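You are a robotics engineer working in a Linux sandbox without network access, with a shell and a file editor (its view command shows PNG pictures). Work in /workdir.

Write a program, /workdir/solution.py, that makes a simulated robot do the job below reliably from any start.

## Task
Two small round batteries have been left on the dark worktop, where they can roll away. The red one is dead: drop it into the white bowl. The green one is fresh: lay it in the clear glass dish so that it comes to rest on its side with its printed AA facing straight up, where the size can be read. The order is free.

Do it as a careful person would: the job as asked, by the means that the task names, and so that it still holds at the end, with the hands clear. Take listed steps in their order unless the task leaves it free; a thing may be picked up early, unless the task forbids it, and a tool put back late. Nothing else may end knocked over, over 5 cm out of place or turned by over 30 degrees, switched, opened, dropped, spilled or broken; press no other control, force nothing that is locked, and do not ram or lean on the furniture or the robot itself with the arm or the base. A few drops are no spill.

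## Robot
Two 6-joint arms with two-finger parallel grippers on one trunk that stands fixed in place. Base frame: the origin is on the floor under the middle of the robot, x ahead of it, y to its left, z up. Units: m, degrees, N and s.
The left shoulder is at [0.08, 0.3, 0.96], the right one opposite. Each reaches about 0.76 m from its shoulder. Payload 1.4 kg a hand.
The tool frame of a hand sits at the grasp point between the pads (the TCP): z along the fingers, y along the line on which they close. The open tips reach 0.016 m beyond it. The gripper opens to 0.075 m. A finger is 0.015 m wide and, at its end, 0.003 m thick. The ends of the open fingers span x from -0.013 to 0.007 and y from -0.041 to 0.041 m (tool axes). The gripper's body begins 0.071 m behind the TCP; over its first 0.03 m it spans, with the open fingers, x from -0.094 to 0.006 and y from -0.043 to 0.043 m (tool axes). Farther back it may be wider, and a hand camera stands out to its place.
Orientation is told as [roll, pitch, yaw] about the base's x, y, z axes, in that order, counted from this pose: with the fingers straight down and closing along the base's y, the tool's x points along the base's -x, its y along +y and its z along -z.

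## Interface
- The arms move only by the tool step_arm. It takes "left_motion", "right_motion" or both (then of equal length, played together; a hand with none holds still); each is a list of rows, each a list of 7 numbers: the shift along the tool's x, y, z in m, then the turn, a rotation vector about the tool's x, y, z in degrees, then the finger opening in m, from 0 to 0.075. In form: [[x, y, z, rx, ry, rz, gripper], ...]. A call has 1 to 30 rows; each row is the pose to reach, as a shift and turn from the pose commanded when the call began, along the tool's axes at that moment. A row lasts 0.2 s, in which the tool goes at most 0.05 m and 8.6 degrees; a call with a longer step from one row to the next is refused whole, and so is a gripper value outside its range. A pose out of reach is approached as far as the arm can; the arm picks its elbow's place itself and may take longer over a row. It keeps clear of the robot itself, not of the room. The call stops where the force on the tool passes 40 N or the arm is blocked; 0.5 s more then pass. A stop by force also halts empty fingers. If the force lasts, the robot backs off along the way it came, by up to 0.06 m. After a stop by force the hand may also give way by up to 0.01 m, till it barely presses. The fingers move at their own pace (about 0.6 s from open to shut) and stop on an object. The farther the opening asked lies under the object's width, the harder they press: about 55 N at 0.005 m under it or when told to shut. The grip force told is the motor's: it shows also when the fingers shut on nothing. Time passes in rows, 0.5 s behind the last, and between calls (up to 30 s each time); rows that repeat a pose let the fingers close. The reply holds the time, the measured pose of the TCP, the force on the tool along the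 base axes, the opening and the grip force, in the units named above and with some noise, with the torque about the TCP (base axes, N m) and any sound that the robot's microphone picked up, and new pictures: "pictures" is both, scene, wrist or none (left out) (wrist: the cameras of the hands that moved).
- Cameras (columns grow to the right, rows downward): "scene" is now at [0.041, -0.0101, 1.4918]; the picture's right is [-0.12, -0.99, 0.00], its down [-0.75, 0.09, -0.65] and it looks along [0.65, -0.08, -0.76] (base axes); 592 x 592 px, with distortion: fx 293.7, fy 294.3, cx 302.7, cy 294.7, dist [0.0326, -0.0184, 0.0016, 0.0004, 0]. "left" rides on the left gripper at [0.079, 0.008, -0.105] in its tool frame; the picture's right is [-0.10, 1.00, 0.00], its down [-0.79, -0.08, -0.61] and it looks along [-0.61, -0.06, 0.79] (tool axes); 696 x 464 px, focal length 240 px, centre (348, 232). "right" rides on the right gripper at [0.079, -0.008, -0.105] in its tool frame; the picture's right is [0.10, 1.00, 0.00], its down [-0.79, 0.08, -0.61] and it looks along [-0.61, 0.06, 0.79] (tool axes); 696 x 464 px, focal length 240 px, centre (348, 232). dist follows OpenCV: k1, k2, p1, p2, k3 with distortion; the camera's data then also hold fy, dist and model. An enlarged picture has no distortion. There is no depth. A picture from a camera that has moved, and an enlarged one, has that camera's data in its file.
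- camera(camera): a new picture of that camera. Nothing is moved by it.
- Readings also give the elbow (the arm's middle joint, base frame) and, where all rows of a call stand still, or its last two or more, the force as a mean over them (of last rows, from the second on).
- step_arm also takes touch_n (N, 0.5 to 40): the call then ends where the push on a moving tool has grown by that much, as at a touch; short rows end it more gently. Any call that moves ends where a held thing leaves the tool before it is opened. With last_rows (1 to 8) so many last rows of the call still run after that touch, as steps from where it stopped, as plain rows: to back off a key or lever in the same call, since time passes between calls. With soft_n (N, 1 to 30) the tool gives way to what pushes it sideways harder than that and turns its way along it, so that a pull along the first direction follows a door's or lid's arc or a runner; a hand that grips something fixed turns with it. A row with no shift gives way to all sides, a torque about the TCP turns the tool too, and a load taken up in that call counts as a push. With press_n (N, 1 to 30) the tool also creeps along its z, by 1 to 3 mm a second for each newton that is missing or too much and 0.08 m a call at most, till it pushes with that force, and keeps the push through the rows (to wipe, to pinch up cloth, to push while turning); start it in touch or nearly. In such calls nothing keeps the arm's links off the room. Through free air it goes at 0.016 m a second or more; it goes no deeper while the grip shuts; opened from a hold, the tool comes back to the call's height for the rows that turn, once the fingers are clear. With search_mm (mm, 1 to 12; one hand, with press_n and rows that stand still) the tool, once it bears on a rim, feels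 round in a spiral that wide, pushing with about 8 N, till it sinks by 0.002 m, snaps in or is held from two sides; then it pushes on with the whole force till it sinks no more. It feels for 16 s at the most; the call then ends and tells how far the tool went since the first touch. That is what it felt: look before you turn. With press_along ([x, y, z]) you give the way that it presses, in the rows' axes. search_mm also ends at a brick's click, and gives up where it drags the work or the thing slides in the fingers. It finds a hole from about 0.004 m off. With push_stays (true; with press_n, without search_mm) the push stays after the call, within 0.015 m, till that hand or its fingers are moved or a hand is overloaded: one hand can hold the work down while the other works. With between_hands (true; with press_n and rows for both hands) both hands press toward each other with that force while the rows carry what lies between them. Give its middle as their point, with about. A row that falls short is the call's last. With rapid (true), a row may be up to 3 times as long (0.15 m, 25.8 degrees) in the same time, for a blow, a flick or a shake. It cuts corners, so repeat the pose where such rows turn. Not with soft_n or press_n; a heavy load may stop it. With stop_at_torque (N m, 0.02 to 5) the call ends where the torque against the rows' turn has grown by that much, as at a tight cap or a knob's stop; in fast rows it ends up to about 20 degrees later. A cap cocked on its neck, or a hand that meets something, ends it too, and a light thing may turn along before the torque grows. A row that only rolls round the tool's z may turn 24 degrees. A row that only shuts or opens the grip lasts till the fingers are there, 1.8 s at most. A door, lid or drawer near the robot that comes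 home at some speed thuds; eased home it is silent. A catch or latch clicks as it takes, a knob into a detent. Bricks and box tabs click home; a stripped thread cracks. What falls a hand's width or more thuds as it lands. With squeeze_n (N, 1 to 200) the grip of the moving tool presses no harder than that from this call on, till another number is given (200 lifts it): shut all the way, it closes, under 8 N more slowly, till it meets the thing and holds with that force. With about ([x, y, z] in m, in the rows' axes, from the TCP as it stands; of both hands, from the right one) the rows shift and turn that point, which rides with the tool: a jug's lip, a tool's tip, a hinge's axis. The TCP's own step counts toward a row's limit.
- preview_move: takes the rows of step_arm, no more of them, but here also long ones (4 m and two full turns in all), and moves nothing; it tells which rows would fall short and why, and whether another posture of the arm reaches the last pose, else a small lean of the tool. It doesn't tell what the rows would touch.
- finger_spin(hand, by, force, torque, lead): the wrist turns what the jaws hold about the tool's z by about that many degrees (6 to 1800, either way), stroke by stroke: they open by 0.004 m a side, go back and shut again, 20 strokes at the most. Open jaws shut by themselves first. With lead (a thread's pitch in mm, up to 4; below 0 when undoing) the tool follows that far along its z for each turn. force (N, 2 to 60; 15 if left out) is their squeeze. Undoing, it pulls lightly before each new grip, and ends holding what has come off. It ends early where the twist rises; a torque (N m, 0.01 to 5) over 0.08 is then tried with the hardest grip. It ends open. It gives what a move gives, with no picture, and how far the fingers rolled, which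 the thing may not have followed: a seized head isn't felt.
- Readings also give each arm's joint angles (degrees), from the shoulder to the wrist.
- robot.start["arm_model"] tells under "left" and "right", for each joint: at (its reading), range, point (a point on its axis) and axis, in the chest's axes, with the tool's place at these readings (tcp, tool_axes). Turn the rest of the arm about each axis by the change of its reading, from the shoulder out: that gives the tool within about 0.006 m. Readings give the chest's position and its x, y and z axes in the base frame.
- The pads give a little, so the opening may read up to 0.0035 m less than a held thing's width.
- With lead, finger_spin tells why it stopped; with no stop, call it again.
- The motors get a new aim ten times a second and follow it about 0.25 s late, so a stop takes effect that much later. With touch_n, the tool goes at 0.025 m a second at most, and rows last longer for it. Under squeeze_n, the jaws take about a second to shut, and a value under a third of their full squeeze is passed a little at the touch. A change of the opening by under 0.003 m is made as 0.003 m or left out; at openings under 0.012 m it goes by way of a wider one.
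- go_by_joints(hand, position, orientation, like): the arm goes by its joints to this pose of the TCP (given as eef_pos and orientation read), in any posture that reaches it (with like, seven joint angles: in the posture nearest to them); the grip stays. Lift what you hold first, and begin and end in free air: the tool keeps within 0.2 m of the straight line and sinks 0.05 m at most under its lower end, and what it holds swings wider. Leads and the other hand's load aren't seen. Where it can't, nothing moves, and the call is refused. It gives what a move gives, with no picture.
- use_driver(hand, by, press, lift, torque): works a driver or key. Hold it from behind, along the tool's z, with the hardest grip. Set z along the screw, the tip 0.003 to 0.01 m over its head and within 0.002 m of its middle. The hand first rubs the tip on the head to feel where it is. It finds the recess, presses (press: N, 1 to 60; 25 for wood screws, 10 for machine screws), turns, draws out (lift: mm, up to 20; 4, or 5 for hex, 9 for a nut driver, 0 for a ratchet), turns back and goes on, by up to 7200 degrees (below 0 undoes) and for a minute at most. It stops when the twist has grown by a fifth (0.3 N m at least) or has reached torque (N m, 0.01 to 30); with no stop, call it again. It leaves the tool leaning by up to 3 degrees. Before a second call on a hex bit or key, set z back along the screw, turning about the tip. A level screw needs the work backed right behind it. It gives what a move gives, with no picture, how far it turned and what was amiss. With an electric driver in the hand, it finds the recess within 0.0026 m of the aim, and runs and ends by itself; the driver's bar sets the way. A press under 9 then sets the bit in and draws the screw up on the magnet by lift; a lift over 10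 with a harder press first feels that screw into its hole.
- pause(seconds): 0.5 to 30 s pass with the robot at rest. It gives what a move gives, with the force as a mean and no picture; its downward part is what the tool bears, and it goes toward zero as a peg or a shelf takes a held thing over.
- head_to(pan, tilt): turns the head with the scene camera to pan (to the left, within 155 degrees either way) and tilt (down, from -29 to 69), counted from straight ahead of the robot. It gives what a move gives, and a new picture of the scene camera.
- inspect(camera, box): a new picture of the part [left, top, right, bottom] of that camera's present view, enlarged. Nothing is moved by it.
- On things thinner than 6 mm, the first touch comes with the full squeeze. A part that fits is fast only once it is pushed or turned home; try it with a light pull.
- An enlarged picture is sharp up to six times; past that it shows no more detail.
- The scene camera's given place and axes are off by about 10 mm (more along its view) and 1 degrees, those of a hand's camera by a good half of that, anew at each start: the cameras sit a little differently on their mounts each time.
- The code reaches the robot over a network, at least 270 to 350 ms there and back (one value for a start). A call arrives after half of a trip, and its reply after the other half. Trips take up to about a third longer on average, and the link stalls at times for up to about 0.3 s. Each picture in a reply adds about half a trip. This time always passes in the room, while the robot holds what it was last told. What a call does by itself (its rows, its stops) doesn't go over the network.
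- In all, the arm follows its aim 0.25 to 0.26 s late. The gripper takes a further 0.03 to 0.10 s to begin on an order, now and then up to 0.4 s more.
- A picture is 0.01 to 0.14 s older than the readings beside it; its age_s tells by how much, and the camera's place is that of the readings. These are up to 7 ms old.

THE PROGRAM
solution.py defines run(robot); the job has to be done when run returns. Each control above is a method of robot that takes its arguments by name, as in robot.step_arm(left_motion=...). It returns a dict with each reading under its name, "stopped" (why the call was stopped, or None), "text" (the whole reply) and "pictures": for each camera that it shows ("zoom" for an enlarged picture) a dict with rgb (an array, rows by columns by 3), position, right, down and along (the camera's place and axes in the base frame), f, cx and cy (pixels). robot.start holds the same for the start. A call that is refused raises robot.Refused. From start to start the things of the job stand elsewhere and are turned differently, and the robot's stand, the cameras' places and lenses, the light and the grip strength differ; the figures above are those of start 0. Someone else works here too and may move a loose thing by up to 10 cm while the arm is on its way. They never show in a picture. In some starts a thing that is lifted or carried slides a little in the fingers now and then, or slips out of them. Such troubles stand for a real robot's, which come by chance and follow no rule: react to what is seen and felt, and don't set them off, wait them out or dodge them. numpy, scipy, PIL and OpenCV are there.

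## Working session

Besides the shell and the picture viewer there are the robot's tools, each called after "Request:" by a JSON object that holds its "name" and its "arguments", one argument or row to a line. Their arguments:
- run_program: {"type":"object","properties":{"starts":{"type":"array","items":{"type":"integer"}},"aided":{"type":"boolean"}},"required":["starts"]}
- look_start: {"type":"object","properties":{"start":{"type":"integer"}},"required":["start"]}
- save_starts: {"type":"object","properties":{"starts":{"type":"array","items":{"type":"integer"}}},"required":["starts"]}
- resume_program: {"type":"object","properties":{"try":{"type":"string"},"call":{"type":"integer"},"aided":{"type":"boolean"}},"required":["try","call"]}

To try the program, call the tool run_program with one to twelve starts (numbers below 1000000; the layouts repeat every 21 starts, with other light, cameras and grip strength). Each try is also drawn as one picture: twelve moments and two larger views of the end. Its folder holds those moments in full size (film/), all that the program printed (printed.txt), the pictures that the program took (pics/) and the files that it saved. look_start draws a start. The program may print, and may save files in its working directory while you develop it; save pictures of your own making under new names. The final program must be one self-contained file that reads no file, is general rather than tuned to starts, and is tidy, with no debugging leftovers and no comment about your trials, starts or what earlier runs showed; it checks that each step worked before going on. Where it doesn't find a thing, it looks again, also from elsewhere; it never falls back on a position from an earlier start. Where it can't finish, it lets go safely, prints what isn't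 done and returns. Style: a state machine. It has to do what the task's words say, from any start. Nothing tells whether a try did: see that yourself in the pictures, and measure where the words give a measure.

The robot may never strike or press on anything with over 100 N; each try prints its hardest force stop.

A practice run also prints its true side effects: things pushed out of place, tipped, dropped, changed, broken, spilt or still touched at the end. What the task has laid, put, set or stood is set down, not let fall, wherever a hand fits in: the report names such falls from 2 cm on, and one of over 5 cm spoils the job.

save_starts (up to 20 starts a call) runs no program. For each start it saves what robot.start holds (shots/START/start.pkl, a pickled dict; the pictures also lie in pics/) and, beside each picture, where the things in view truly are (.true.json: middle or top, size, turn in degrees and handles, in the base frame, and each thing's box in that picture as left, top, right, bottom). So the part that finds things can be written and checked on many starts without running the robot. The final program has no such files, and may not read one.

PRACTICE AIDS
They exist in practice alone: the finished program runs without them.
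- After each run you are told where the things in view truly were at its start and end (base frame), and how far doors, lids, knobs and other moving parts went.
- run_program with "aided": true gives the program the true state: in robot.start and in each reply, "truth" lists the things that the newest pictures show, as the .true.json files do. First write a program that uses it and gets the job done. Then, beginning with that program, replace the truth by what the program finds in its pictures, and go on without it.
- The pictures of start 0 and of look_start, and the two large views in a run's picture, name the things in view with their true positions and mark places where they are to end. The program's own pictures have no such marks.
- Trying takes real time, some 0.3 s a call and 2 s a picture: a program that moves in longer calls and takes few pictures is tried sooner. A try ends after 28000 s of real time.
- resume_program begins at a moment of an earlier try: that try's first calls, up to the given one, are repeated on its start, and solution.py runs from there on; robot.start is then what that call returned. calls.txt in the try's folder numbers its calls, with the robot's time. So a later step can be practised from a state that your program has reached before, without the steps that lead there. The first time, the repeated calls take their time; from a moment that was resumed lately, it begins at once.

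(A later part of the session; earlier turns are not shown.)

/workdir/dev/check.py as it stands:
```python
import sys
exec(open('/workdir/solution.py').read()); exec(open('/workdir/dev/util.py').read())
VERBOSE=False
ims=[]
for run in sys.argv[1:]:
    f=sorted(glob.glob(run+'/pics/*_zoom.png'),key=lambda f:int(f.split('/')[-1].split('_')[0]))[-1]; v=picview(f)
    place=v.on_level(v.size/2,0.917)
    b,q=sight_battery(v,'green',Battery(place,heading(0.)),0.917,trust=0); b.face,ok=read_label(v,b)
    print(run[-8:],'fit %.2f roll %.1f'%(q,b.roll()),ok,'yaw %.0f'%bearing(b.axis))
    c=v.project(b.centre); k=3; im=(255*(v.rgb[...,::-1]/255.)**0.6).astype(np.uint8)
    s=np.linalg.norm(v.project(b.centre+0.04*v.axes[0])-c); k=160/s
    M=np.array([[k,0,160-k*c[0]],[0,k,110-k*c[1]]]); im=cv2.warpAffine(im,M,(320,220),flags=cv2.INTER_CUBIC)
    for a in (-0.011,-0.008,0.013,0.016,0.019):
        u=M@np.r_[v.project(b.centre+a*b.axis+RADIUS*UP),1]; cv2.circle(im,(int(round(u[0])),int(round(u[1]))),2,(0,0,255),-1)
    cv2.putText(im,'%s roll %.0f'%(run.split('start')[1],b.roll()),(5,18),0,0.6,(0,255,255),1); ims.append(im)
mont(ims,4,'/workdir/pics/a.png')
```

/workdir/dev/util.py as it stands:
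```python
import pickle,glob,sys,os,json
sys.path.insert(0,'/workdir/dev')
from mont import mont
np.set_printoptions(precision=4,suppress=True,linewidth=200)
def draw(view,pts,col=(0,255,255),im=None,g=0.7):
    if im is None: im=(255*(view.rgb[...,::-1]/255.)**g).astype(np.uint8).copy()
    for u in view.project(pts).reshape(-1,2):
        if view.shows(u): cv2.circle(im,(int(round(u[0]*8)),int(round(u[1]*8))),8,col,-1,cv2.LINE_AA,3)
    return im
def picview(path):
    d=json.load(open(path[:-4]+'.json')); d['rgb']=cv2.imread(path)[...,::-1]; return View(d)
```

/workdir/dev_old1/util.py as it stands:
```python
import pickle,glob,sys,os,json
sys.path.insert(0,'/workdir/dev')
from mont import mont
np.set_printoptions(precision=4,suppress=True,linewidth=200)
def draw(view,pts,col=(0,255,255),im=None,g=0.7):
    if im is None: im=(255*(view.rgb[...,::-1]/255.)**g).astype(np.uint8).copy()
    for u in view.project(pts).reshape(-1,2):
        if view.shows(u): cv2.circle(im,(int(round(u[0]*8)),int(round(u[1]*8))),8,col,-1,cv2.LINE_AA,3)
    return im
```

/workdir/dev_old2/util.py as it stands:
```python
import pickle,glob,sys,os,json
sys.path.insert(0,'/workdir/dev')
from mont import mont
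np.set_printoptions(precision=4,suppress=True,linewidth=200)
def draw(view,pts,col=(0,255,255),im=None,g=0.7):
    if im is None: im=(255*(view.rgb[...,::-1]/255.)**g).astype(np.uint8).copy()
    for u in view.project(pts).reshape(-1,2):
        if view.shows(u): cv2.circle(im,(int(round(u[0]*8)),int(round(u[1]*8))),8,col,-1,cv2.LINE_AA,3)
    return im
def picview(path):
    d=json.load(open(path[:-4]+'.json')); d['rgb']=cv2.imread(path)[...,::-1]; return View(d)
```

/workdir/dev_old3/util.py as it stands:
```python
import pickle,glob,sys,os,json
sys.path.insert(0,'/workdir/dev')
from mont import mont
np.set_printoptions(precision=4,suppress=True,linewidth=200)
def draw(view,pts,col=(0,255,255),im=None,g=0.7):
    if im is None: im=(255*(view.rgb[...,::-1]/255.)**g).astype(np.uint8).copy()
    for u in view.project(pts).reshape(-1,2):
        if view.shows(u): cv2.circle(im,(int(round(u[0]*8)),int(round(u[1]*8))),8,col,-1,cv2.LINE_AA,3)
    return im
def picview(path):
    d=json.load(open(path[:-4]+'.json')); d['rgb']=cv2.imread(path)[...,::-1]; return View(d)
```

Request:
{"name": "run_program", "arguments": {
  "starts": [2114,2100,2101,2102,2103,2104,2105,2106,2107,2108]
}}

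```text
start 2114: the program ran to its end; ended at 376 s after 181 calls; force stops 0; side effects: none; picture: runs/021_start2114/film.png
truly, at the start (base frame, m): aa battery middle [0.517, -0.068, 0.912], turned -45.0 degrees; glass dish top [0.602, -0.292, 0.91], turned -7.0 degrees; aa battery middle [0.588, -0.081, 0.912], turned 18.0 degrees; bowl top [0.572, 0.135, 0.912], turned -82.0 degrees; glass dish middle [0.602, -0.292, 0.928], turned -7.0 degrees; white breakfast bowl middle [0.572, 0.135, 0.936], turned -82.0 degrees; oven temperature dial middle [0.469, 0.53, 0.805], turned to -0.0 degrees (shut 0.0, open 260.0); pen middle [0.678, -0.549, 0.909], turned -165.0 degrees; coffee tally sheet middle [0.66, -0.575, 0.905], its own corners [[0.521, -0.475, 0.905], [0.529, -0.685, 0.905], [0.799, -0.675, 0.905], [0.791, -0.465, 0.906]], 100% lying open; mild coffee pod middle [0.767, -0.212, 0.922], turned 176.0 degrees; cutlery drawer middle [0.718, -0.115, 0.792], slid to 0.0 (shut 0.0, open 0.44); mild coffee pod middle [0.766, -0.157, 0.922], turned 178.0 degrees; drip grid middle [0.823, -0.375, 0.925], turned -90.0 degrees; long coffee pod middle [0.824, -0.212, 0.922], turned 178.0 degrees
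truly, at the end (base frame, m): aa battery middle [0.591, -0.283, 0.917], turned -90.0 degrees; glass dish top [0.602, -0.292, 0.91], turned -7.0 degrees; aa battery middle [0.572, 0.135, 0.919], turned 75.0 degrees; bowl top [0.572, 0.135, 0.912], turned -82.0 degrees; oven temperature dial middle [0.469, 0.53, 0.805], turned to -0.0 degrees (shut 0.0, open 260.0); glass dish middle [0.602, -0.292, 0.928], turned -7.0 degrees
truly, parts that move: oven temperature dial turns from 0 (shut) to 260 (open) degrees: -0 at the start, -0 to -0 on the way, -0 at the end; cutlery drawer slides from 0 (shut) to 440 (open) mm: 0 at the start, 0 to 0 on the way, 0 at the end; pod chamber lid turns from 0 (shut) to 85 (open) degrees: -0 at the start, -0 to -0 on the way, -0 at the end; pan drawer slides from 0 (shut) to 440 (open) mm: 0 at the start, 0 to 0 on the way, 0 at the end; small cup key slides from 0 (shut) to 3 (open) mm: -0 at the start, -0 to -0 on the way, -0 at the end; large cup key slides from 0 (shut) to 3 (open) mm: -0 at the start, -0 to -0 on the way, -0 at the end

start 2100: the program ran to its end; ended at 443 s after 213 calls; force stops 0; side effects: none; picture: runs/021_start2100/film.png
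truly, at the start (base frame, m): aa battery middle [0.597, -0.011, 0.912], turned -85.0 degrees; glass dish top [0.539, -0.312, 0.91], turned 112.0 degrees; aa battery middle [0.443, 0.003, 0.912], turned -140.0 degrees; bowl top [0.485, 0.251, 0.912], turned -5.0 degrees; white breakfast bowl middle [0.485, 0.251, 0.936], turned -5.0 degrees; glass dish middle [0.539, -0.312, 0.928], turned 112.0 degrees; coffee tally sheet middle [0.56, -0.475, 0.905], its own corners [[0.421, -0.375, 0.905], [0.429, -0.585, 0.905], [0.699, -0.575, 0.905], [0.691, -0.365, 0.906]], 100% lying open; pen middle [0.578, -0.449, 0.909], turned -165.0 degrees; oven temperature dial middle [0.369, 0.63, 0.805], turned to -0.0 degrees (shut 0.0, open 260.0); mild coffee pod middle [0.667, -0.112, 0.922], turned 176.0 degrees; drip grid middle [0.723, -0.275, 0.925], turned -90.0 degrees; red onion middle [0.497, -0.667, 0.963], turned -50.0 degrees; cutlery drawer middle [0.618, -0.015, 0.792], slid to 0.0 (shut 0.0, open 0.44); mild coffee pod middle [0.666, -0.057, 0.922], turned 178.0 degrees; red onion middle [0.464, -0.712, 0.947], turned 155.0 degrees
truly, at the end (base frame, m): aa battery middle [0.563, -0.305, 0.917], turned -92.0 degrees; glass dish top [0.539, -0.312, 0.91], turned 112.0 degrees; aa battery middle [0.493, 0.241, 0.919], turned -105.0 degrees; bowl top [0.485, 0.251, 0.912], turned -5.0 degrees; white breakfast bowl middle [0.485, 0.251, 0.936], turned -5.0 degrees; red onion middle [0.497, -0.667, 0.963], turned -50.0 degrees; coffee tally sheet middle [0.56, -0.475, 0.905], its own corners [[0.421, -0.375, 0.905], [0.429, -0.585, 0.905], [0.699, -0.575, 0.905], [0.691, -0.365, 0.906]], 100% lying open; glass dish middle [0.539, -0.312, 0.928], turned 112.0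 degrees; red onion middle [0.464, -0.712, 0.947], turned 155.0 degrees; pen middle [0.578, -0.449, 0.909], turned -165.0 degrees; red onion middle [0.463, -0.759, 0.986], turned -152.0 degrees; oven temperature dial middle [0.369, 0.63, 0.805], turned to -0.0 degrees (shut 0.0, open 260.0); yellow onion middle [0.564, -0.669, 0.946], turned -81.0 degrees; red onion middle [0.525, -0.708, 0.938], turned -7.0 degrees; red onion middle [0.526, -0.744, 0.985], turned 141.0 degrees; yellow onion middle [0.442, -0.79, 0.939], turned -176.0 degrees
truly, parts that move: oven temperature dial turns from 0 (shut) to 260 (open) degrees: -0 at the start, -0 to -0 on the way, -0 at the end; cutlery drawer slides from 0 (shut) to 440 (open) mm: 0 at the start, 0 to 0 on the way, 0 at the end; pod chamber lid turns from 0 (shut) to 85 (open) degrees: -0 at the start, -0 to -0 on the way, -0 at the end; small cup key slides from 0 (shut) to 3 (open) mm: -0 at the start, -0 to -0 on the way, -0 at the end; pan drawer slides from 0 (shut) to 440 (open) mm: 0 at the start, 0 to 0 on the way, 0 at the end; large cup key slides from 0 (shut) to 3 (open) mm: -0 at the start, -0 to -0 on the way, -0 at the end

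start 2101: the program ran to its end; ended at 221 s after 101 calls; force stops 0; side effects: none; picture: runs/021_start2101/film.png
truly, at the start (base frame, m): aa battery middle [0.506, -0.115, 0.912], turned -100.0 degrees; glass dish top [0.487, -0.312, 0.91], turned -150.0 degrees; aa battery middle [0.572, -0.066, 0.912], turned 132.0 degrees; bowl top [0.446, 0.198, 0.912], turned 147.0 degrees; glass dish middle [0.487, -0.312, 0.928], turned -150.0 degrees; oven temperature dial middle [0.369, 0.53, 0.805], turned to -0.0 degrees (shut 0.0, open 260.0); white breakfast bowl middle [0.446, 0.198, 0.936], turned 147.0 degrees; pen middle [0.578, -0.549, 0.909], turned -165.0 degrees; mild coffee pod middle [0.667, -0.212, 0.922], turned 176.0 degrees; cutlery drawer middle [0.618, -0.115, 0.792], slid to 0.0 (shut 0.0, open 0.44); coffee tally sheet middle [0.56, -0.575, 0.905], its own corners [[0.421, -0.475, 0.905], [0.429, -0.685, 0.905], [0.699, -0.675, 0.905], [0.691, -0.465, 0.906]], 100% lying open; mild coffee pod middle [0.666, -0.157, 0.922], turned 178.0 degrees; drip grid middle [0.723, -0.375, 0.925], turned -90.0 degrees; long coffee pod middle [0.724, -0.212, 0.922], turned 178.0 degrees; long coffee pod middle [0.725, -0.158, 0.922], turned -177.0 degrees
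truly, at the end (base frame, m): aa battery middle [0.469, -0.318, 0.917], turned -94.0 degrees; glass dish top [0.487, -0.312, 0.91], turned -150.0 degrees; aa battery middle [0.438, 0.201, 0.919], turned 170.0 degrees; bowl top [0.446, 0.198, 0.912], turned 147.0 degrees; oven temperature dial middle [0.369, 0.53, 0.805], turned to -0.0 degrees (shut 0.0, open 260.0); glass dish middle [0.487, -0.312, 0.928], turned -150.0 degrees; white breakfast bowl middle [0.446, 0.198, 0.936], turned 147.0 degrees; coffee tally sheet middle [0.56, -0.575, 0.905], its own corners [[0.421, -0.475, 0.905], [0.429, -0.685, 0.905], [0.699, -0.675, 0.905], [0.691, -0.465, 0.906]], 100% lying open; pen middle [0.578, -0.549, 0.909], turned -165.0 degrees; red onion middle [0.497, -0.767, 0.963], turned -50.0 degrees; red onion middle [0.464, -0.812, 0.947], turned 155.0 degrees
truly, parts that move: oven temperature dial turns from 0 (shut) to 260 (open) degrees: -0 at the start, -0 to -0 on the way, -0 at the end; cutlery drawer slides from 0 (shut) to 440 (open) mm: 0 at the start, 0 to 0 on the way, 0 at the end; pod chamber lid turns from 0 (shut) to 85 (open) degrees: -0 at the start, -0 to -0 on the way, -0 at the end; small cup key slides from 0 (shut) to 3 (open) mm: -0 at the start, -0 to -0 on the way, -0 at the end; pan drawer slides from 0 (shut) to 440 (open) mm: 0 at the start, 0 to 0 on the way, 0 at the end; large cup key slides from 0 (shut) to 3 (open) mm: -0 at the start, -0 to -0 on the way, -0 at the end

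start 2102: the program ran to its end; ended at 371 s after 185 calls; force stops 0; side effects: none; picture: runs/021_start2102/film.png
truly, at the start (base frame, m): aa battery middle [0.412, 0.035, 0.912], turned -164.0 degrees; glass dish top [0.479, -0.196, 0.91], turned 81.0 degrees; aa battery middle [0.469, 0.132, 0.912], turned 50.0 degrees; bowl top [0.629, 0.217, 0.912], turned -96.0 degrees; glass dish middle [0.479, -0.196, 0.928], turned 81.0 degrees; coffee tally sheet middle [0.56, -0.425, 0.905], its own corners [[0.421, -0.325, 0.905], [0.429, -0.535, 0.905], [0.699, -0.525, 0.905], [0.691, -0.315, 0.906]], 100% lying open; pen middle [0.578, -0.399, 0.909], turned -165.0 degrees; white breakfast bowl middle [0.629, 0.217, 0.936], turned -96.0 degrees; red onion middle [0.497, -0.617, 0.963], turned -50.0 degrees; oven temperature dial middle [0.369, 0.68, 0.805], turned to -0.0 degrees (shut 0.0, open 260.0); red onion middle [0.464, -0.662, 0.947], turned 155.0 degrees; yellow onion middle [0.564, -0.619, 0.946], turned -81.0 degrees; cutlery drawer middle [0.618, 0.035, 0.792], slid to 0.0 (shut 0.0, open 0.44); red onion middle [0.525, -0.658, 0.938], turned -7.0 degrees; drip grid middle [0.723, -0.225, 0.925], turned -90.0 degrees; mild coffee pod middle [0.667, -0.062, 0.922], turned 176.0 degrees
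truly, at the end (base frame, m): aa battery middle [0.479, -0.197, 0.917], turned -73.0 degrees; glass dish top [0.479, -0.196, 0.91], turned 81.0 degrees; aa battery middle [0.631, 0.213, 0.919], turned 76.0 degrees; bowl top [0.629, 0.217, 0.912], turned -96.0 degrees; red onion middle [0.497, -0.617, 0.963], turned -50.0 degrees; red onion middle [0.464, -0.662, 0.947], turned 155.0 degrees; red onion middle [0.463, -0.709, 0.986], turned -152.0 degrees; coffee tally sheet middle [0.56, -0.425, 0.905], its own corners [[0.421, -0.325, 0.905], [0.429, -0.535, 0.905], [0.699, -0.525, 0.905], [0.691, -0.315, 0.906]], 100% lying open; red onion middle [0.525, -0.658, 0.938], turned -7.0 degrees; red onion middle [0.526, -0.694, 0.985], turned 141.0 degrees; yellow onion middle [0.564, -0.619, 0.946], turned -81.0 degrees; pen middle [0.578, -0.399, 0.909], turned -165.0 degrees; yellow onion middle [0.442, -0.74, 0.939], turned -176.0 degrees; red onion middle [0.498, -0.709, 0.937], turned -118.0 degrees; glass dish middle [0.479, -0.196, 0.928], turned 81.0 degrees; red onion middle [0.413, -0.789, 0.947], turned -106.0 degrees
truly, parts that move: oven temperature dial turns from 0 (shut) to 260 (open) degrees: -0 at the start, -0 to -0 on the way, -0 at the end; cutlery drawer slides from 0 (shut) to 440 (open) mm: 0 at the start, 0 to 0 on the way, 0 at the end; pod chamber lid turns from 0 (shut) to 85 (open) degrees: -0 at the start, -0 to -0 on the way, -0 at the end; large cup key slides from 0 (shut) to 3 (open) mm: -0 at the start, -0 to -0 on the way, -0 at the end; small cup key slides from 0 (shut) to 3 (open) mm: -0 at the start, -0 to -0 on the way, -0 at the end; pan drawer slides from 0 (shut) to 440 (open) mm: 0 at the start, 0 to 0 on the way, 0 at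 the end

start 2103: the program ran to its end; ended at 306 s after 144 calls; force stops 0; side effects: none; picture: runs/021_start2103/film.png
truly, at the start (base frame, m): aa battery middle [0.439, 0.058, 0.912], turned 58.0 degrees; glass dish top [0.486, -0.189, 0.91], turned 147.0 degrees; aa battery middle [0.603, 0.15, 0.912], turned -36.0 degrees; bowl top [0.516, 0.284, 0.912], turned 140.0 degrees; glass dish middle [0.486, -0.189, 0.928], turned 147.0 degrees; white breakfast bowl middle [0.516, 0.284, 0.936], turned 140.0 degrees; coffee tally sheet middle [0.56, -0.425, 0.905], its own corners [[0.421, -0.325, 0.905], [0.429, -0.535, 0.905], [0.699, -0.525, 0.905], [0.691, -0.315, 0.906]], 100% lying open; pen middle [0.578, -0.399, 0.909], turned -165.0 degrees; oven temperature dial middle [0.369, 0.68, 0.805], turned to -0.0 degrees (shut 0.0, open 260.0); cutlery drawer middle [0.618, 0.035, 0.792], slid to 0.0 (shut 0.0, open 0.44); drip grid middle [0.723, -0.225, 0.925], turned -90.0 degrees; snack bar middle [0.445, -0.62, 0.629], turned -88.0 degrees; mild coffee pod middle [0.667, -0.062, 0.922], turned 176.0 degrees; snack bar middle [0.445, -0.619, 0.609], turned -90.0 degrees; snack bar middle [0.487, -0.621, 0.629], turned -92.0 degrees
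truly, at the end (base frame, m): aa battery middle [0.48, -0.184, 0.917], turned -89.0 degrees; glass dish top [0.486, -0.189, 0.91], turned 147.0 degrees; aa battery middle [0.512, 0.277, 0.919], turned 0.0 degrees; bowl top [0.516, 0.284, 0.912], turned 141.0 degrees; red onion middle [0.497, -0.617, 0.963], turned -50.0 degrees; red onion middle [0.464, -0.662, 0.947], turned 155.0 degrees; white breakfast bowl middle [0.516, 0.284, 0.936], turned 141.0 degrees; red onion middle [0.463, -0.709, 0.986], turned -152.0 degrees; coffee tally sheet middle [0.56, -0.425, 0.905], its own corners [[0.421, -0.325, 0.905], [0.429, -0.535, 0.905], [0.699, -0.525, 0.905], [0.691, -0.315, 0.906]], 100% lying open; pen middle [0.578, -0.399, 0.909], turned -165.0 degrees; red onion middle [0.525, -0.658, 0.938], turned -7.0 degrees; red onion middle [0.526, -0.694, 0.985], turned 141.0 degrees; yellow onion middle [0.564, -0.619, 0.946], turned -81.0 degrees; glass dish middle [0.486, -0.189, 0.928], turned 147.0 degrees; yellow onion middle [0.442, -0.74, 0.939], turned -176.0 degrees; oven temperature dial middle [0.369, 0.68, 0.805], turned to -0.0 degrees (shut 0.0, open 260.0)
truly, parts that move: oven temperature dial turns from 0 (shut) to 260 (open) degrees: -0 at the start, -0 to -0 on the way, -0 at the end; cutlery drawer slides from 0 (shut) to 440 (open) mm: 0 at the start, 0 to 0 on the way, 0 at the end; pod chamber lid turns from 0 (shut) to 85 (open) degrees: -0 at the start, -0 to -0 on the way, -0 at the end; large cup key slides from 0 (shut) to 3 (open) mm: -0 at the start, -0 to -0 on the way, -0 at the end; pan drawer slides from 0 (shut) to 440 (open) mm: 0 at the start, 0 to 0 on the way, 0 at the end; small cup key slides from 0 (shut) to 3 (open) mm: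 -0 at the start, -0 to -0 on the way, -0 at the end

start 2104: the program ran to its end; ended at 274 s after 142 calls; force stops 0; side effects: none; picture: runs/021_start2104/film.png
truly, at the start (base frame, m): aa battery middle [0.506, -0.014, 0.912], turned -177.0 degrees; glass dish top [0.434, -0.17, 0.91], turned -90.0 degrees; aa battery middle [0.449, 0.086, 0.912], turned -165.0 degrees; bowl top [0.598, 0.124, 0.912], turned -84.0 degrees; glass dish middle [0.434, -0.17, 0.928], turned -90.0 degrees; coffee tally sheet middle [0.56, -0.475, 0.905], its own corners [[0.421, -0.375, 0.905], [0.429, -0.585, 0.905], [0.699, -0.575, 0.905], [0.691, -0.365, 0.906]], 100% lying open; pen middle [0.578, -0.449, 0.909], turned -165.0 degrees; oven temperature dial middle [0.369, 0.63, 0.805], turned to -0.0 degrees (shut 0.0, open 260.0); white breakfast bowl middle [0.598, 0.124, 0.936], turned -84.0 degrees; red onion middle [0.497, -0.667, 0.963], turned -50.0 degrees; red onion middle [0.464, -0.712, 0.947], turned 155.0 degrees; yellow onion middle [0.564, -0.669, 0.946], turned -81.0 degrees; red onion middle [0.525, -0.708, 0.938], turned -7.0 degrees; snack bar middle [0.445, -0.67, 0.629], turned -88.0 degrees; red onion middle [0.463, -0.759, 0.986], turned -152.0 degrees; snack bar middle [0.445, -0.669, 0.609], turned -90.0 degrees
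truly, at the end (base frame, m): aa battery middle [0.442, -0.17, 0.917], turned -88.0 degrees; glass dish top [0.434, -0.17, 0.91], turned -90.0 degrees; aa battery middle [0.599, 0.125, 0.919], turned -104.0 degrees; bowl top [0.598, 0.124, 0.912], turned -84.0 degrees; red onion middle [0.497, -0.667, 0.963], turned -50.0 degrees; coffee tally sheet middle [0.56, -0.475, 0.905], its own corners [[0.421, -0.375, 0.905], [0.429, -0.585, 0.905], [0.699, -0.575, 0.905], [0.691, -0.365, 0.906]], 100% lying open; red onion middle [0.464, -0.712, 0.947], turned 155.0 degrees; pen middle [0.578, -0.449, 0.909], turned -165.0 degrees; oven temperature dial middle [0.369, 0.63, 0.805], turned to -0.0 degrees (shut 0.0, open 260.0); glass dish middle [0.434, -0.17, 0.928], turned -90.0 degrees; yellow onion middle [0.564, -0.669, 0.946], turned -81.0 degrees; red onion middle [0.525, -0.708, 0.938], turned -7.0 degrees; red onion middle [0.526, -0.744, 0.985], turned 141.0 degrees; yellow onion middle [0.442, -0.79, 0.939], turned -176.0 degrees; red onion middle [0.498, -0.759, 0.937], turned -118.0 degrees; red onion middle [0.413, -0.839, 0.947], turned -106.0 degrees
truly, parts that move: oven temperature dial turns from 0 (shut) to 260 (open) degrees: -0 at the start, -0 to -0 on the way, -0 at the end; pod chamber lid turns from 0 (shut) to 85 (open) degrees: -0 at the start, -0 to -0 on the way, -0 at the end; small cup key slides from 0 (shut) to 3 (open) mm: -0 at the start, -0 to -0 on the way, -0 at the end; large cup key slides from 0 (shut) to 3 (open) mm: -0 at the start, -0 to -0 on the way, -0 at the end; cutlery drawer slides from 0 (shut) to 440 (open) mm: 0 at the start, 0 to 0 on the way, 0 at the end; pan drawer slides from 0 (shut) to 440 (open) mm: 0 at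 the start, 0 to 0 on the way, 0 at the end

start 2105: the program ran to its end; ended at 465 s after 223 calls; force stops 0; side effects: none; picture: runs/021_start2105/film.png
truly, at the start (base frame, m): aa battery middle [0.52, 0.069, 0.912], turned 97.0 degrees; glass dish top [0.391, -0.175, 0.91], turned 136.0 degrees; aa battery middle [0.427, 0.06, 0.912], turned -165.0 degrees; bowl top [0.357, 0.184, 0.912], turned -3.0 degrees; white breakfast bowl middle [0.357, 0.184, 0.936], turned -3.0 degrees; red onion middle [0.447, -0.617, 0.963], turned -50.0 degrees; red onion middle [0.414, -0.662, 0.947], turned 155.0 degrees; red onion middle [0.413, -0.709, 0.986], turned -152.0 degrees; coffee tally sheet middle [0.51, -0.425, 0.905], its own corners [[0.371, -0.325, 0.905], [0.379, -0.535, 0.905], [0.649, -0.525, 0.905], [0.641, -0.315, 0.906]], 100% lying open; red onion middle [0.475, -0.658, 0.938], turned -7.0 degrees; yellow onion middle [0.514, -0.619, 0.946], turned -81.0 degrees; yellow onion middle [0.392, -0.74, 0.939], turned -176.0 degrees; pen middle [0.528, -0.399, 0.909], turned -165.0 degrees; red onion middle [0.476, -0.694, 0.985], turned 141.0 degrees; red onion middle [0.448, -0.709, 0.937], turned -118.0 degrees; glass dish middle [0.391, -0.175, 0.928], turned 136.0 degrees
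truly, at the end (base frame, m): aa battery middle [0.404, -0.196, 0.917], turned 32.0 degrees; glass dish top [0.391, -0.175, 0.91], turned 136.0 degrees; aa battery middle [0.355, 0.186, 0.919], turned -105.0 degrees; bowl top [0.357, 0.184, 0.912], turned -3.0 degrees; red onion middle [0.447, -0.617, 0.963], turned -50.0 degrees; red onion middle [0.414, -0.662, 0.947], turned 155.0 degrees; red onion middle [0.413, -0.709, 0.986], turned -152.0 degrees; coffee tally sheet middle [0.51, -0.425, 0.905], its own corners [[0.371, -0.325, 0.905], [0.379, -0.535, 0.905], [0.649, -0.525, 0.905], [0.641, -0.315, 0.906]], 100% lying open; red onion middle [0.475, -0.658, 0.938], turned -7.0 degrees; red onion middle [0.476, -0.694, 0.985], turned 141.0 degrees; yellow onion middle [0.514, -0.619, 0.946], turned -81.0 degrees; yellow onion middle [0.392, -0.74, 0.939], turned -176.0 degrees; pen middle [0.528, -0.399, 0.909], turned -165.0 degrees; red onion middle [0.448, -0.709, 0.937], turned -118.0 degrees; white breakfast bowl middle [0.357, 0.184, 0.936], turned -3.0 degrees; red onion middle [0.363, -0.789, 0.947], turned -106.0 degrees
truly, parts that move: pod chamber lid turns from 0 (shut) to 85 (open) degrees: -0 at the start, -0 to -0 on the way, -0 at the end; oven temperature dial turns from 0 (shut) to 260 (open) degrees: -0 at the start, -0 to -0 on the way, -0 at the end; large cup key slides from 0 (shut) to 3 (open) mm: -0 at the start, -0 to -0 on the way, -0 at the end; small cup key slides from 0 (shut) to 3 (open) mm: -0 at the start, -0 to -0 on the way, -0 at the end; cutlery drawer slides from 0 (shut) to 440 (open) mm: 0 at the start, 0 to 0 on the way, 0 at the end

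start 2106: the program ran to its end; ended at 340 s after 158 calls; force stops 0; side effects: none; picture: runs/021_start2106/film.png
truly, at the start (base frame, m): aa battery middle [0.474, -0.017, 0.912], turned 111.0 degrees; glass dish top [0.425, -0.242, 0.91], turned -66.0 degrees; aa battery middle [0.576, 0.039, 0.912], turned -120.0 degrees; bowl top [0.468, 0.178, 0.912], turned -60.0 degrees; white breakfast bowl middle [0.468, 0.178, 0.936], turned -60.0 degrees; red onion middle [0.447, -0.667, 0.963], turned -50.0 degrees; coffee tally sheet middle [0.51, -0.475, 0.905], its own corners [[0.371, -0.375, 0.905], [0.379, -0.585, 0.905], [0.649, -0.575, 0.905], [0.641, -0.365, 0.906]], 100% lying open; glass dish middle [0.425, -0.242, 0.928], turned -66.0 degrees; red onion middle [0.414, -0.712, 0.947], turned 155.0 degrees; pen middle [0.528, -0.449, 0.909], turned -165.0 degrees; red onion middle [0.413, -0.759, 0.986], turned -152.0 degrees; red onion middle [0.475, -0.708, 0.938], turned -7.0 degrees; yellow onion middle [0.514, -0.669, 0.946], turned -81.0 degrees; red onion middle [0.476, -0.744, 0.985], turned 141.0 degrees; yellow onion middle [0.392, -0.79, 0.939], turned -176.0 degrees; red onion middle [0.448, -0.759, 0.937], turned -118.0 degrees
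truly, at the end (base frame, m): aa battery middle [0.429, -0.238, 0.917], turned 90.0 degrees; glass dish top [0.425, -0.242, 0.91], turned -66.0 degrees; aa battery middle [0.666, 0.04, 0.912], turned -121.0 degrees; bowl top [0.468, 0.178, 0.912], turned -60.0 degrees; red onion middle [0.447, -0.667, 0.963], turned -50.0 degrees; coffee tally sheet middle [0.51, -0.475, 0.905], its own corners [[0.371, -0.375, 0.905], [0.379, -0.585, 0.905], [0.649, -0.575, 0.905], [0.641, -0.365, 0.906]], 100% lying open; glass dish middle [0.425, -0.242, 0.928], turned -66.0 degrees; red onion middle [0.414, -0.712, 0.947], turned 155.0 degrees; pen middle [0.528, -0.449, 0.909], turned -165.0 degrees; oven temperature dial middle [0.319, 0.63, 0.805], turned to -0.0 degrees (shut 0.0, open 260.0); red onion middle [0.413, -0.759, 0.986], turned -152.0 degrees; yellow onion middle [0.514, -0.669, 0.946], turned -81.0 degrees; white breakfast bowl middle [0.468, 0.178, 0.936], turned -60.0 degrees; red onion middle [0.475, -0.708, 0.938], turned -7.0 degrees; red onion middle [0.476, -0.744, 0.985], turned 141.0 degrees; yellow onion middle [0.392, -0.79, 0.939], turned -176.0 degrees
truly, parts that move: oven temperature dial turns from 0 (shut) to 260 (open) degrees: -0 at the start, -0 to -0 on the way, -0 at the end; pod chamber lid turns from 0 (shut) to 85 (open) degrees: -0 at the start, -0 to -0 on the way, -0 at the end; small cup key slides from 0 (shut) to 3 (open) mm: -0 at the start, -0 to -0 on the way, -0 at the end; cutlery drawer slides from 0 (shut) to 440 (open) mm: 0 at the start, 0 to 0 on the way, 0 at the end
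Not done: the red battery was not seen lying in the white bowl.

start 2107: the program ran to its end; ended at 234 s after 106 calls; force stops 0; side effects: none; picture: runs/021_start2107/film.png
truly, at the start (base frame, m): aa battery middle [0.443, 0.059, 0.912], turned -74.0 degrees; glass dish top [0.449, -0.135, 0.91], turned 30.0 degrees; aa battery middle [0.553, 0.098, 0.912], turned -38.0 degrees; bowl top [0.467, 0.279, 0.912], turned 97.0 degrees; white breakfast bowl middle [0.467, 0.279, 0.936], turned 97.0 degrees; glass dish middle [0.449, -0.135, 0.928], turned 30.0 degrees; coffee tally sheet middle [0.56, -0.425, 0.905], its own corners [[0.421, -0.325, 0.905], [0.429, -0.535, 0.905], [0.699, -0.525, 0.905], [0.691, -0.315, 0.906]], 100% lying open; pen middle [0.578, -0.399, 0.909], turned -165.0 degrees; red onion middle [0.497, -0.617, 0.963], turned -50.0 degrees; cutlery drawer middle [0.618, 0.035, 0.792], slid to 0.0 (shut 0.0, open 0.44); red onion middle [0.464, -0.662, 0.947], turned 155.0 degrees; yellow onion middle [0.564, -0.619, 0.946], turned -81.0 degrees; red onion middle [0.525, -0.658, 0.938], turned -7.0 degrees; drip grid middle [0.723, -0.225, 0.925], turned -90.0 degrees; snack bar middle [0.445, -0.62, 0.629], turned -88.0 degrees; mild coffee pod middle [0.667, -0.062, 0.922], turned 176.0 degrees
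truly, at the end (base frame, m): aa battery middle [0.436, -0.136, 0.917], turned -95.0 degrees; glass dish top [0.449, -0.135, 0.91], turned 30.0 degrees; aa battery middle [0.467, 0.273, 0.919], turned -5.0 degrees; bowl top [0.467, 0.279, 0.912], turned 97.0 degrees; red onion middle [0.497, -0.617, 0.963], turned -50.0 degrees; white breakfast bowl middle [0.467, 0.279, 0.936], turned 97.0 degrees; red onion middle [0.464, -0.662, 0.947], turned 155.0 degrees; red onion middle [0.463, -0.709, 0.986], turned -152.0 degrees; coffee tally sheet middle [0.56, -0.425, 0.905], its own corners [[0.421, -0.325, 0.905], [0.429, -0.535, 0.905], [0.699, -0.525, 0.905], [0.691, -0.315, 0.906]], 100% lying open; red onion middle [0.525, -0.658, 0.938], turned -7.0 degrees; red onion middle [0.526, -0.694, 0.985], turned 141.0 degrees; yellow onion middle [0.442, -0.74, 0.939], turned -176.0 degrees; yellow onion middle [0.564, -0.619, 0.946], turned -81.0 degrees; red onion middle [0.498, -0.709, 0.937], turned -118.0 degrees; pen middle [0.578, -0.399, 0.909], turned -165.0 degrees; red onion middle [0.413, -0.789, 0.947], turned -106.0 degrees
truly, parts that move: cutlery drawer slides from 0 (shut) to 440 (open) mm: 0 at the start, 0 to 0 on the way, 0 at the end; pod chamber lid turns from 0 (shut) to 85 (open) degrees: -0 at the start, -0 to -0 on the way, -0 at the end; large cup key slides from 0 (shut) to 3 (open) mm: -0 at the start, -0 to -0 on the way, -0 at the end; small cup key slides from 0 (shut) to 3 (open) mm: -0 at the start, -0 to -0 on the way, -0 at the end; oven temperature dial turns from 0 (shut) to 260 (open) degrees: -0 at the start, -0 to -0 on the way, -0 at the end; pan drawer slides from 0 (shut) to 440 (open) mm: 0 at the start, 0 to 0 on the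 way, 0 at the end

start 2108: the program ran to its end; ended at 258 s after 133 calls; force stops 0; side effects: none; picture: runs/021_start2108/film.png
truly, at the start (base frame, m): aa battery middle [0.545, 0.012, 0.912], turned 155.0 degrees; glass dish top [0.431, -0.216, 0.91], turned -25.0 degrees; aa battery middle [0.471, -0.004, 0.912], turned 130.0 degrees; bowl top [0.391, 0.125, 0.912], turned 96.0 degrees; white breakfast bowl middle [0.391, 0.125, 0.936], turned 96.0 degrees; coffee tally sheet middle [0.51, -0.525, 0.905], its own corners [[0.371, -0.425, 0.905], [0.379, -0.635, 0.905], [0.649, -0.625, 0.905], [0.641, -0.415, 0.906]], 100% lying open; pen middle [0.528, -0.499, 0.909], turned -165.0 degrees; red onion middle [0.447, -0.717, 0.963], turned -50.0 degrees; glass dish middle [0.431, -0.216, 0.928], turned -25.0 degrees; red onion middle [0.414, -0.762, 0.947], turned 155.0 degrees; oven temperature dial middle [0.319, 0.58, 0.805], turned to -0.0 degrees (shut 0.0, open 260.0); yellow onion middle [0.514, -0.719, 0.946], turned -81.0 degrees; red onion middle [0.413, -0.809, 0.986], turned -152.0 degrees; red onion middle [0.475, -0.758, 0.938], turned -7.0 degrees; red onion middle [0.476, -0.794, 0.985], turned 141.0 degrees; red onion middle [0.448, -0.809, 0.937], turned -118.0 degrees
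truly, at the end (base frame, m): aa battery middle [0.453, -0.217, 0.917], turned 90.0 degrees; glass dish top [0.431, -0.216, 0.91], turned -25.0 degrees; aa battery middle [0.389, 0.132, 0.919], turned 150.0 degrees; bowl top [0.391, 0.125, 0.912], turned 96.0 degrees; coffee tally sheet middle [0.51, -0.525, 0.905], its own corners [[0.371, -0.425, 0.905], [0.379, -0.635, 0.905], [0.649, -0.625, 0.905], [0.641, -0.415, 0.906]], 100% lying open; pen middle [0.528, -0.499, 0.909], turned -165.0 degrees; oven temperature dial middle [0.319, 0.58, 0.805], turned to -0.0 degrees (shut 0.0, open 260.0); red onion middle [0.447, -0.717, 0.963], turned -50.0 degrees; glass dish middle [0.431, -0.216, 0.928], turned -25.0 degrees; red onion middle [0.414, -0.762, 0.947], turned 155.0 degrees; yellow onion middle [0.514, -0.719, 0.946], turned -81.0 degrees; red onion middle [0.413, -0.809, 0.986], turned -152.0 degrees; white breakfast bowl middle [0.391, 0.125, 0.936], turned 96.0 degrees; red onion middle [0.476, -0.794, 0.985], turned 141.0 degrees; pod chamber lid middle [0.679, -0.325, 1.132], turned to -0.0 degrees (shut 0.0, open 85.0); yellow onion middle [0.392, -0.84, 0.939], turned -176.0 degrees
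truly, parts that move: oven temperature dial turns from 0 (shut) to 260 (open) degrees: -0 at the start, -0 to -0 on the way, -0 at the end; pod chamber lid turns from 0 (shut) to 85 (open) degrees: -0 at the start, -0 to -0 on the way, -0 at the end; small cup key slides from 0 (shut) to 3 (open) mm: -0 at the start, -0 to -0 on the way, -0 at the end; cutlery drawer slides from 0 (shut) to 440 (open) mm: 0 at the start, 0 to 0 on the way, 0 at the end
```

```bash
cd /workdir; cat runs/021_*/printed.txt; python3 dev/check.py runs/021_* | tr '\n' ';'; echo; grep -c go_by_joints runs/021_*/calls.txt | tr '\n' ' '
```

```text
Not done: the red battery was not seen lying in the white bowl.
tart2100 fit 0.91 roll 5.7 True yaw -92;tart2101 fit 0.91 roll 5.9 True yaw -93;tart2102 fit 0.91 roll 3.6 True yaw -71;tart2103 fit 0.95 roll 7.5 True yaw -90;tart2104 fit 0.70 roll 5.4 True yaw -87;tart2105 fit 0.93 roll 6.5 True yaw 33;tart2106 fit 1.00 roll -1.1 True yaw 91;tart2107 fit 0.91 roll 5.5 True yaw -94;tart2108 fit 0.88 roll 4.1 True yaw 92;tart2114 fit 0.93 roll 10.6 True yaw -89;
runs/021_start2100/calls.txt:0 runs/021_start2101/calls.txt:0 runs/021_start2102/calls.txt:0 runs/021_start2103/calls.txt:0 runs/021_start2104/calls.txt:0 runs/021_start2105/calls.txt:0 runs/021_start2106/calls.txt:0 runs/021_start2107/calls.txt:0 runs/021_start2108/calls.txt:0 runs/021_start2114/calls.txt:0 
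```

View /workdir/pics/a.png

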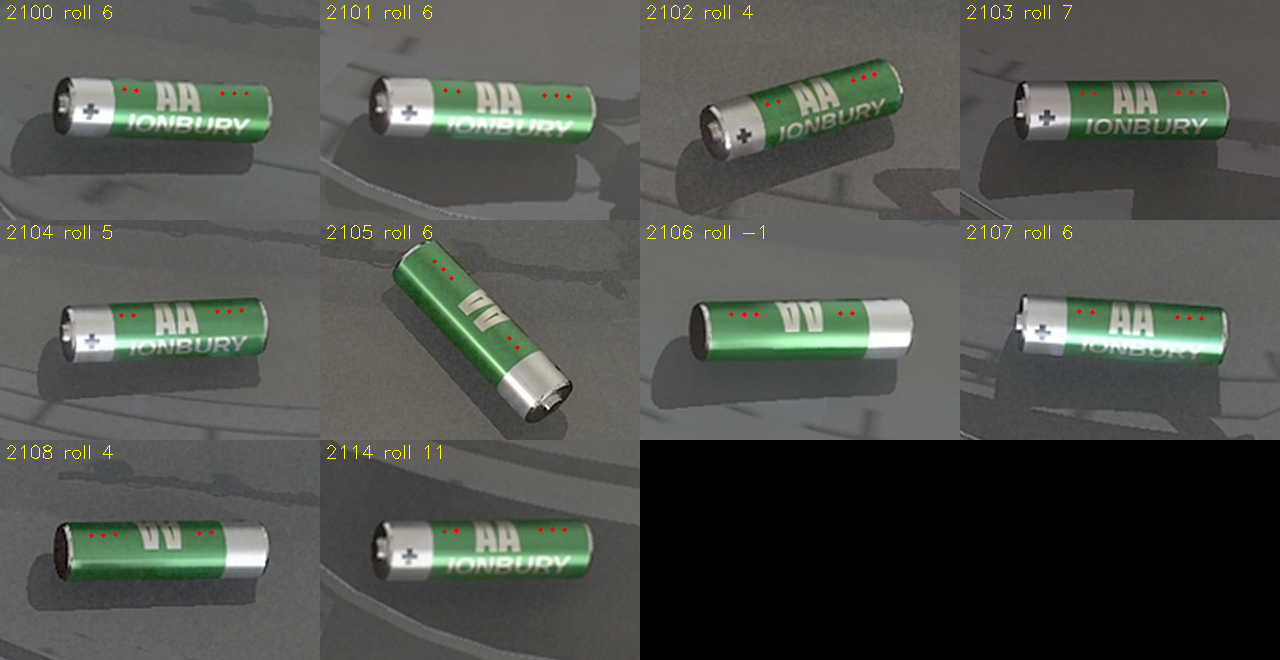

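```bash
cd /workdir; ls runs/021_start2106 runs/021_start2106/pics | head -100; cat runs/021_start2106/calls.txt | cut -c1-200 | head -120; cat runs/021_start2106/printed.txt
```

```text
runs/021_start2106:
calls.txt
film
film.png
pics
printed.txt
solution.py

runs/021_start2106/pics:
000_left.json
000_left.png
000_right.json
000_right.png
000_scene.json
000_scene.png
004_zoom.json
004_zoom.png
010_zoom.json
010_zoom.png
013_scene.json
013_scene.png
014_zoom.json
014_zoom.png
016_zoom.json
016_zoom.png
020_scene.json
020_scene.png
021_zoom.json
021_zoom.png
026_scene.json
026_scene.png
027_zoom.json
027_zoom.png
028_zoom.json
028_zoom.png
032_scene.json
032_scene.png
033_zoom.json
033_zoom.png
036_zoom.json
036_zoom.png
041_scene.json
041_scene.png
042_zoom.json
042_zoom.png
043_zoom.json
043_zoom.png
046_scene.json
046_scene.png
047_zoom.json
047_zoom.png
050_zoom.json
050_zoom.png
055_zoom.json
055_zoom.png
058_zoom.json
058_zoom.png
063_zoom.json
063_zoom.png
068_zoom.json
068_zoom.png
074_zoom.json
074_zoom.png
078_scene.json
078_scene.png
079_zoom.json
079_zoom.png
097_scene.json
097_scene.png
098_zoom.json
098_zoom.png
099_zoom.json
099_zoom.png
102_scene.json
102_scene.png
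103_zoom.json
103_zoom.png
105_zoom.json
105_zoom.png
108_zoom.json
108_zoom.png
112_zoom.json
112_zoom.png
117_zoom.json
117_zoom.png
121_zoom.json
121_zoom.png
127_zoom.json
127_zoom.png
140_scene.json
140_scene.png
141_zoom.json
141_zoom.png
142_zoom.json
142_zoom.png
144_scene.json
144_scene.png
145_zoom.json
145_zoom.png
147_zoom.json
1 1.5 s step_arm
2 5.3 s step_arm
3 5.8 s inspect
4 12.1 s step_arm
5 13.6 s step_arm
6 18.1 s step_arm
7 18.4 s inspect
8 24.7 s step_arm
9 26.1 s head_to
10 36.5 s inspect
11 37.4 s inspect
12 45.8 s step_arm
13 47.6 s step_arm
14 48.0 s camera
15 49.2 s inspect
16 51.6 s step_arm
17 58.6 s step_arm
18 60.6 s step_arm
19 62.0 s head_to
20 63.5 s inspect
21 64.4 s inspect
22 73.2 s step_arm
23 75.0 s step_arm
24 75.3 s camera
25 76.5 s inspect
26 80.5 s step_arm
27 80.8 s inspect
28 84.4 s step_arm
29 91.3 s step_arm
30 93.2 s step_arm
31 94.6 s head_to
32 95.8 s inspect
33 96.8 s inspect
34 106.6 s step_arm
35 107.0 s camera
36 108.3 s inspect
37 113.5 s step_arm
38 113.9 s inspect
39 117.7 s step_arm
40 119.4 s step_arm
41 121.0 s step_arm
42 121.4 s inspect
43 125.1 s step_arm
44 126.5 s step_arm
45 126.9 s inspect
46 129.4 s step_arm
47 130.8 s step_arm
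48 132.5 s step_arm
49 132.8 s inspect
50 135.7 s step_arm
51 137.4 s step_arm
52 139.1 s step_arm
53 139.5 s inspect
54 142.1 s step_arm
55 145.2 s step_arm
56 146.9 s step_arm
57 148.3 s step_arm
58 148.7 s inspect
59 150.8 s step_arm
60 152.9 s step_arm
61 153.3 s camera
62 154.3 s inspect
63 156.6 s step_arm
64 157.8 s step_arm
65 159.1 s step_arm
66 160.4 s step_arm
67 161.6 s step_arm
68 162.9 s step_arm
69 164.2 s step_arm
70 165.5 s step_arm
71 166.8 s step_arm
72 168.0 s step_arm
73 169.5 s step_arm
74 171.4 s step_arm
75 174.9 s step_arm
76 181.2 s step_arm
77 182.6 s head_to
78 183.8 s inspect
79 184.8 s inspect
80 194.0 s step_arm
81 194.3 s camera
82 195.5 s inspect
83 200.1 s step_arm
84 200.5 s inspect
85 204.6 s step_arm
86 205.0 s inspect
87 207.7 s step_arm
88 209.3 s step_arm
89 211.2 s step_arm
90 211.6 s inspect
91 213.8 s step_arm
92 215.5 s step_arm
93 217.2 s step_arm
94 217.6 s inspect
95 219.8 s step_arm
96 221.7 s step_arm
97 223.1 s step_arm
98 223.5 s inspect
99 226.6 s step_arm
100 229.4 s step_arm
101 231.1 s step_arm
102 232.6 s step_arm
103 232.9 s inspect
104 235.5 s step_arm
105 236.8 s step_arm
106 238.0 s step_arm
107 239.3 s step_arm
108 240.6 s step_arm
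109 241.9 s step_arm
110 243.2 s step_arm
111 245.1 s step_arm
112 248.4 s step_arm
113 254.9 s step_arm
114 256.3 s head_to
115 257.6 s inspect
116 258.5 s inspect
117 268.2 s step_arm
118 268.6 s camera
119 269.6 s inspect
120 274.6 s step_arm
Not done: the red battery was not seen lying in the white bowl.
```

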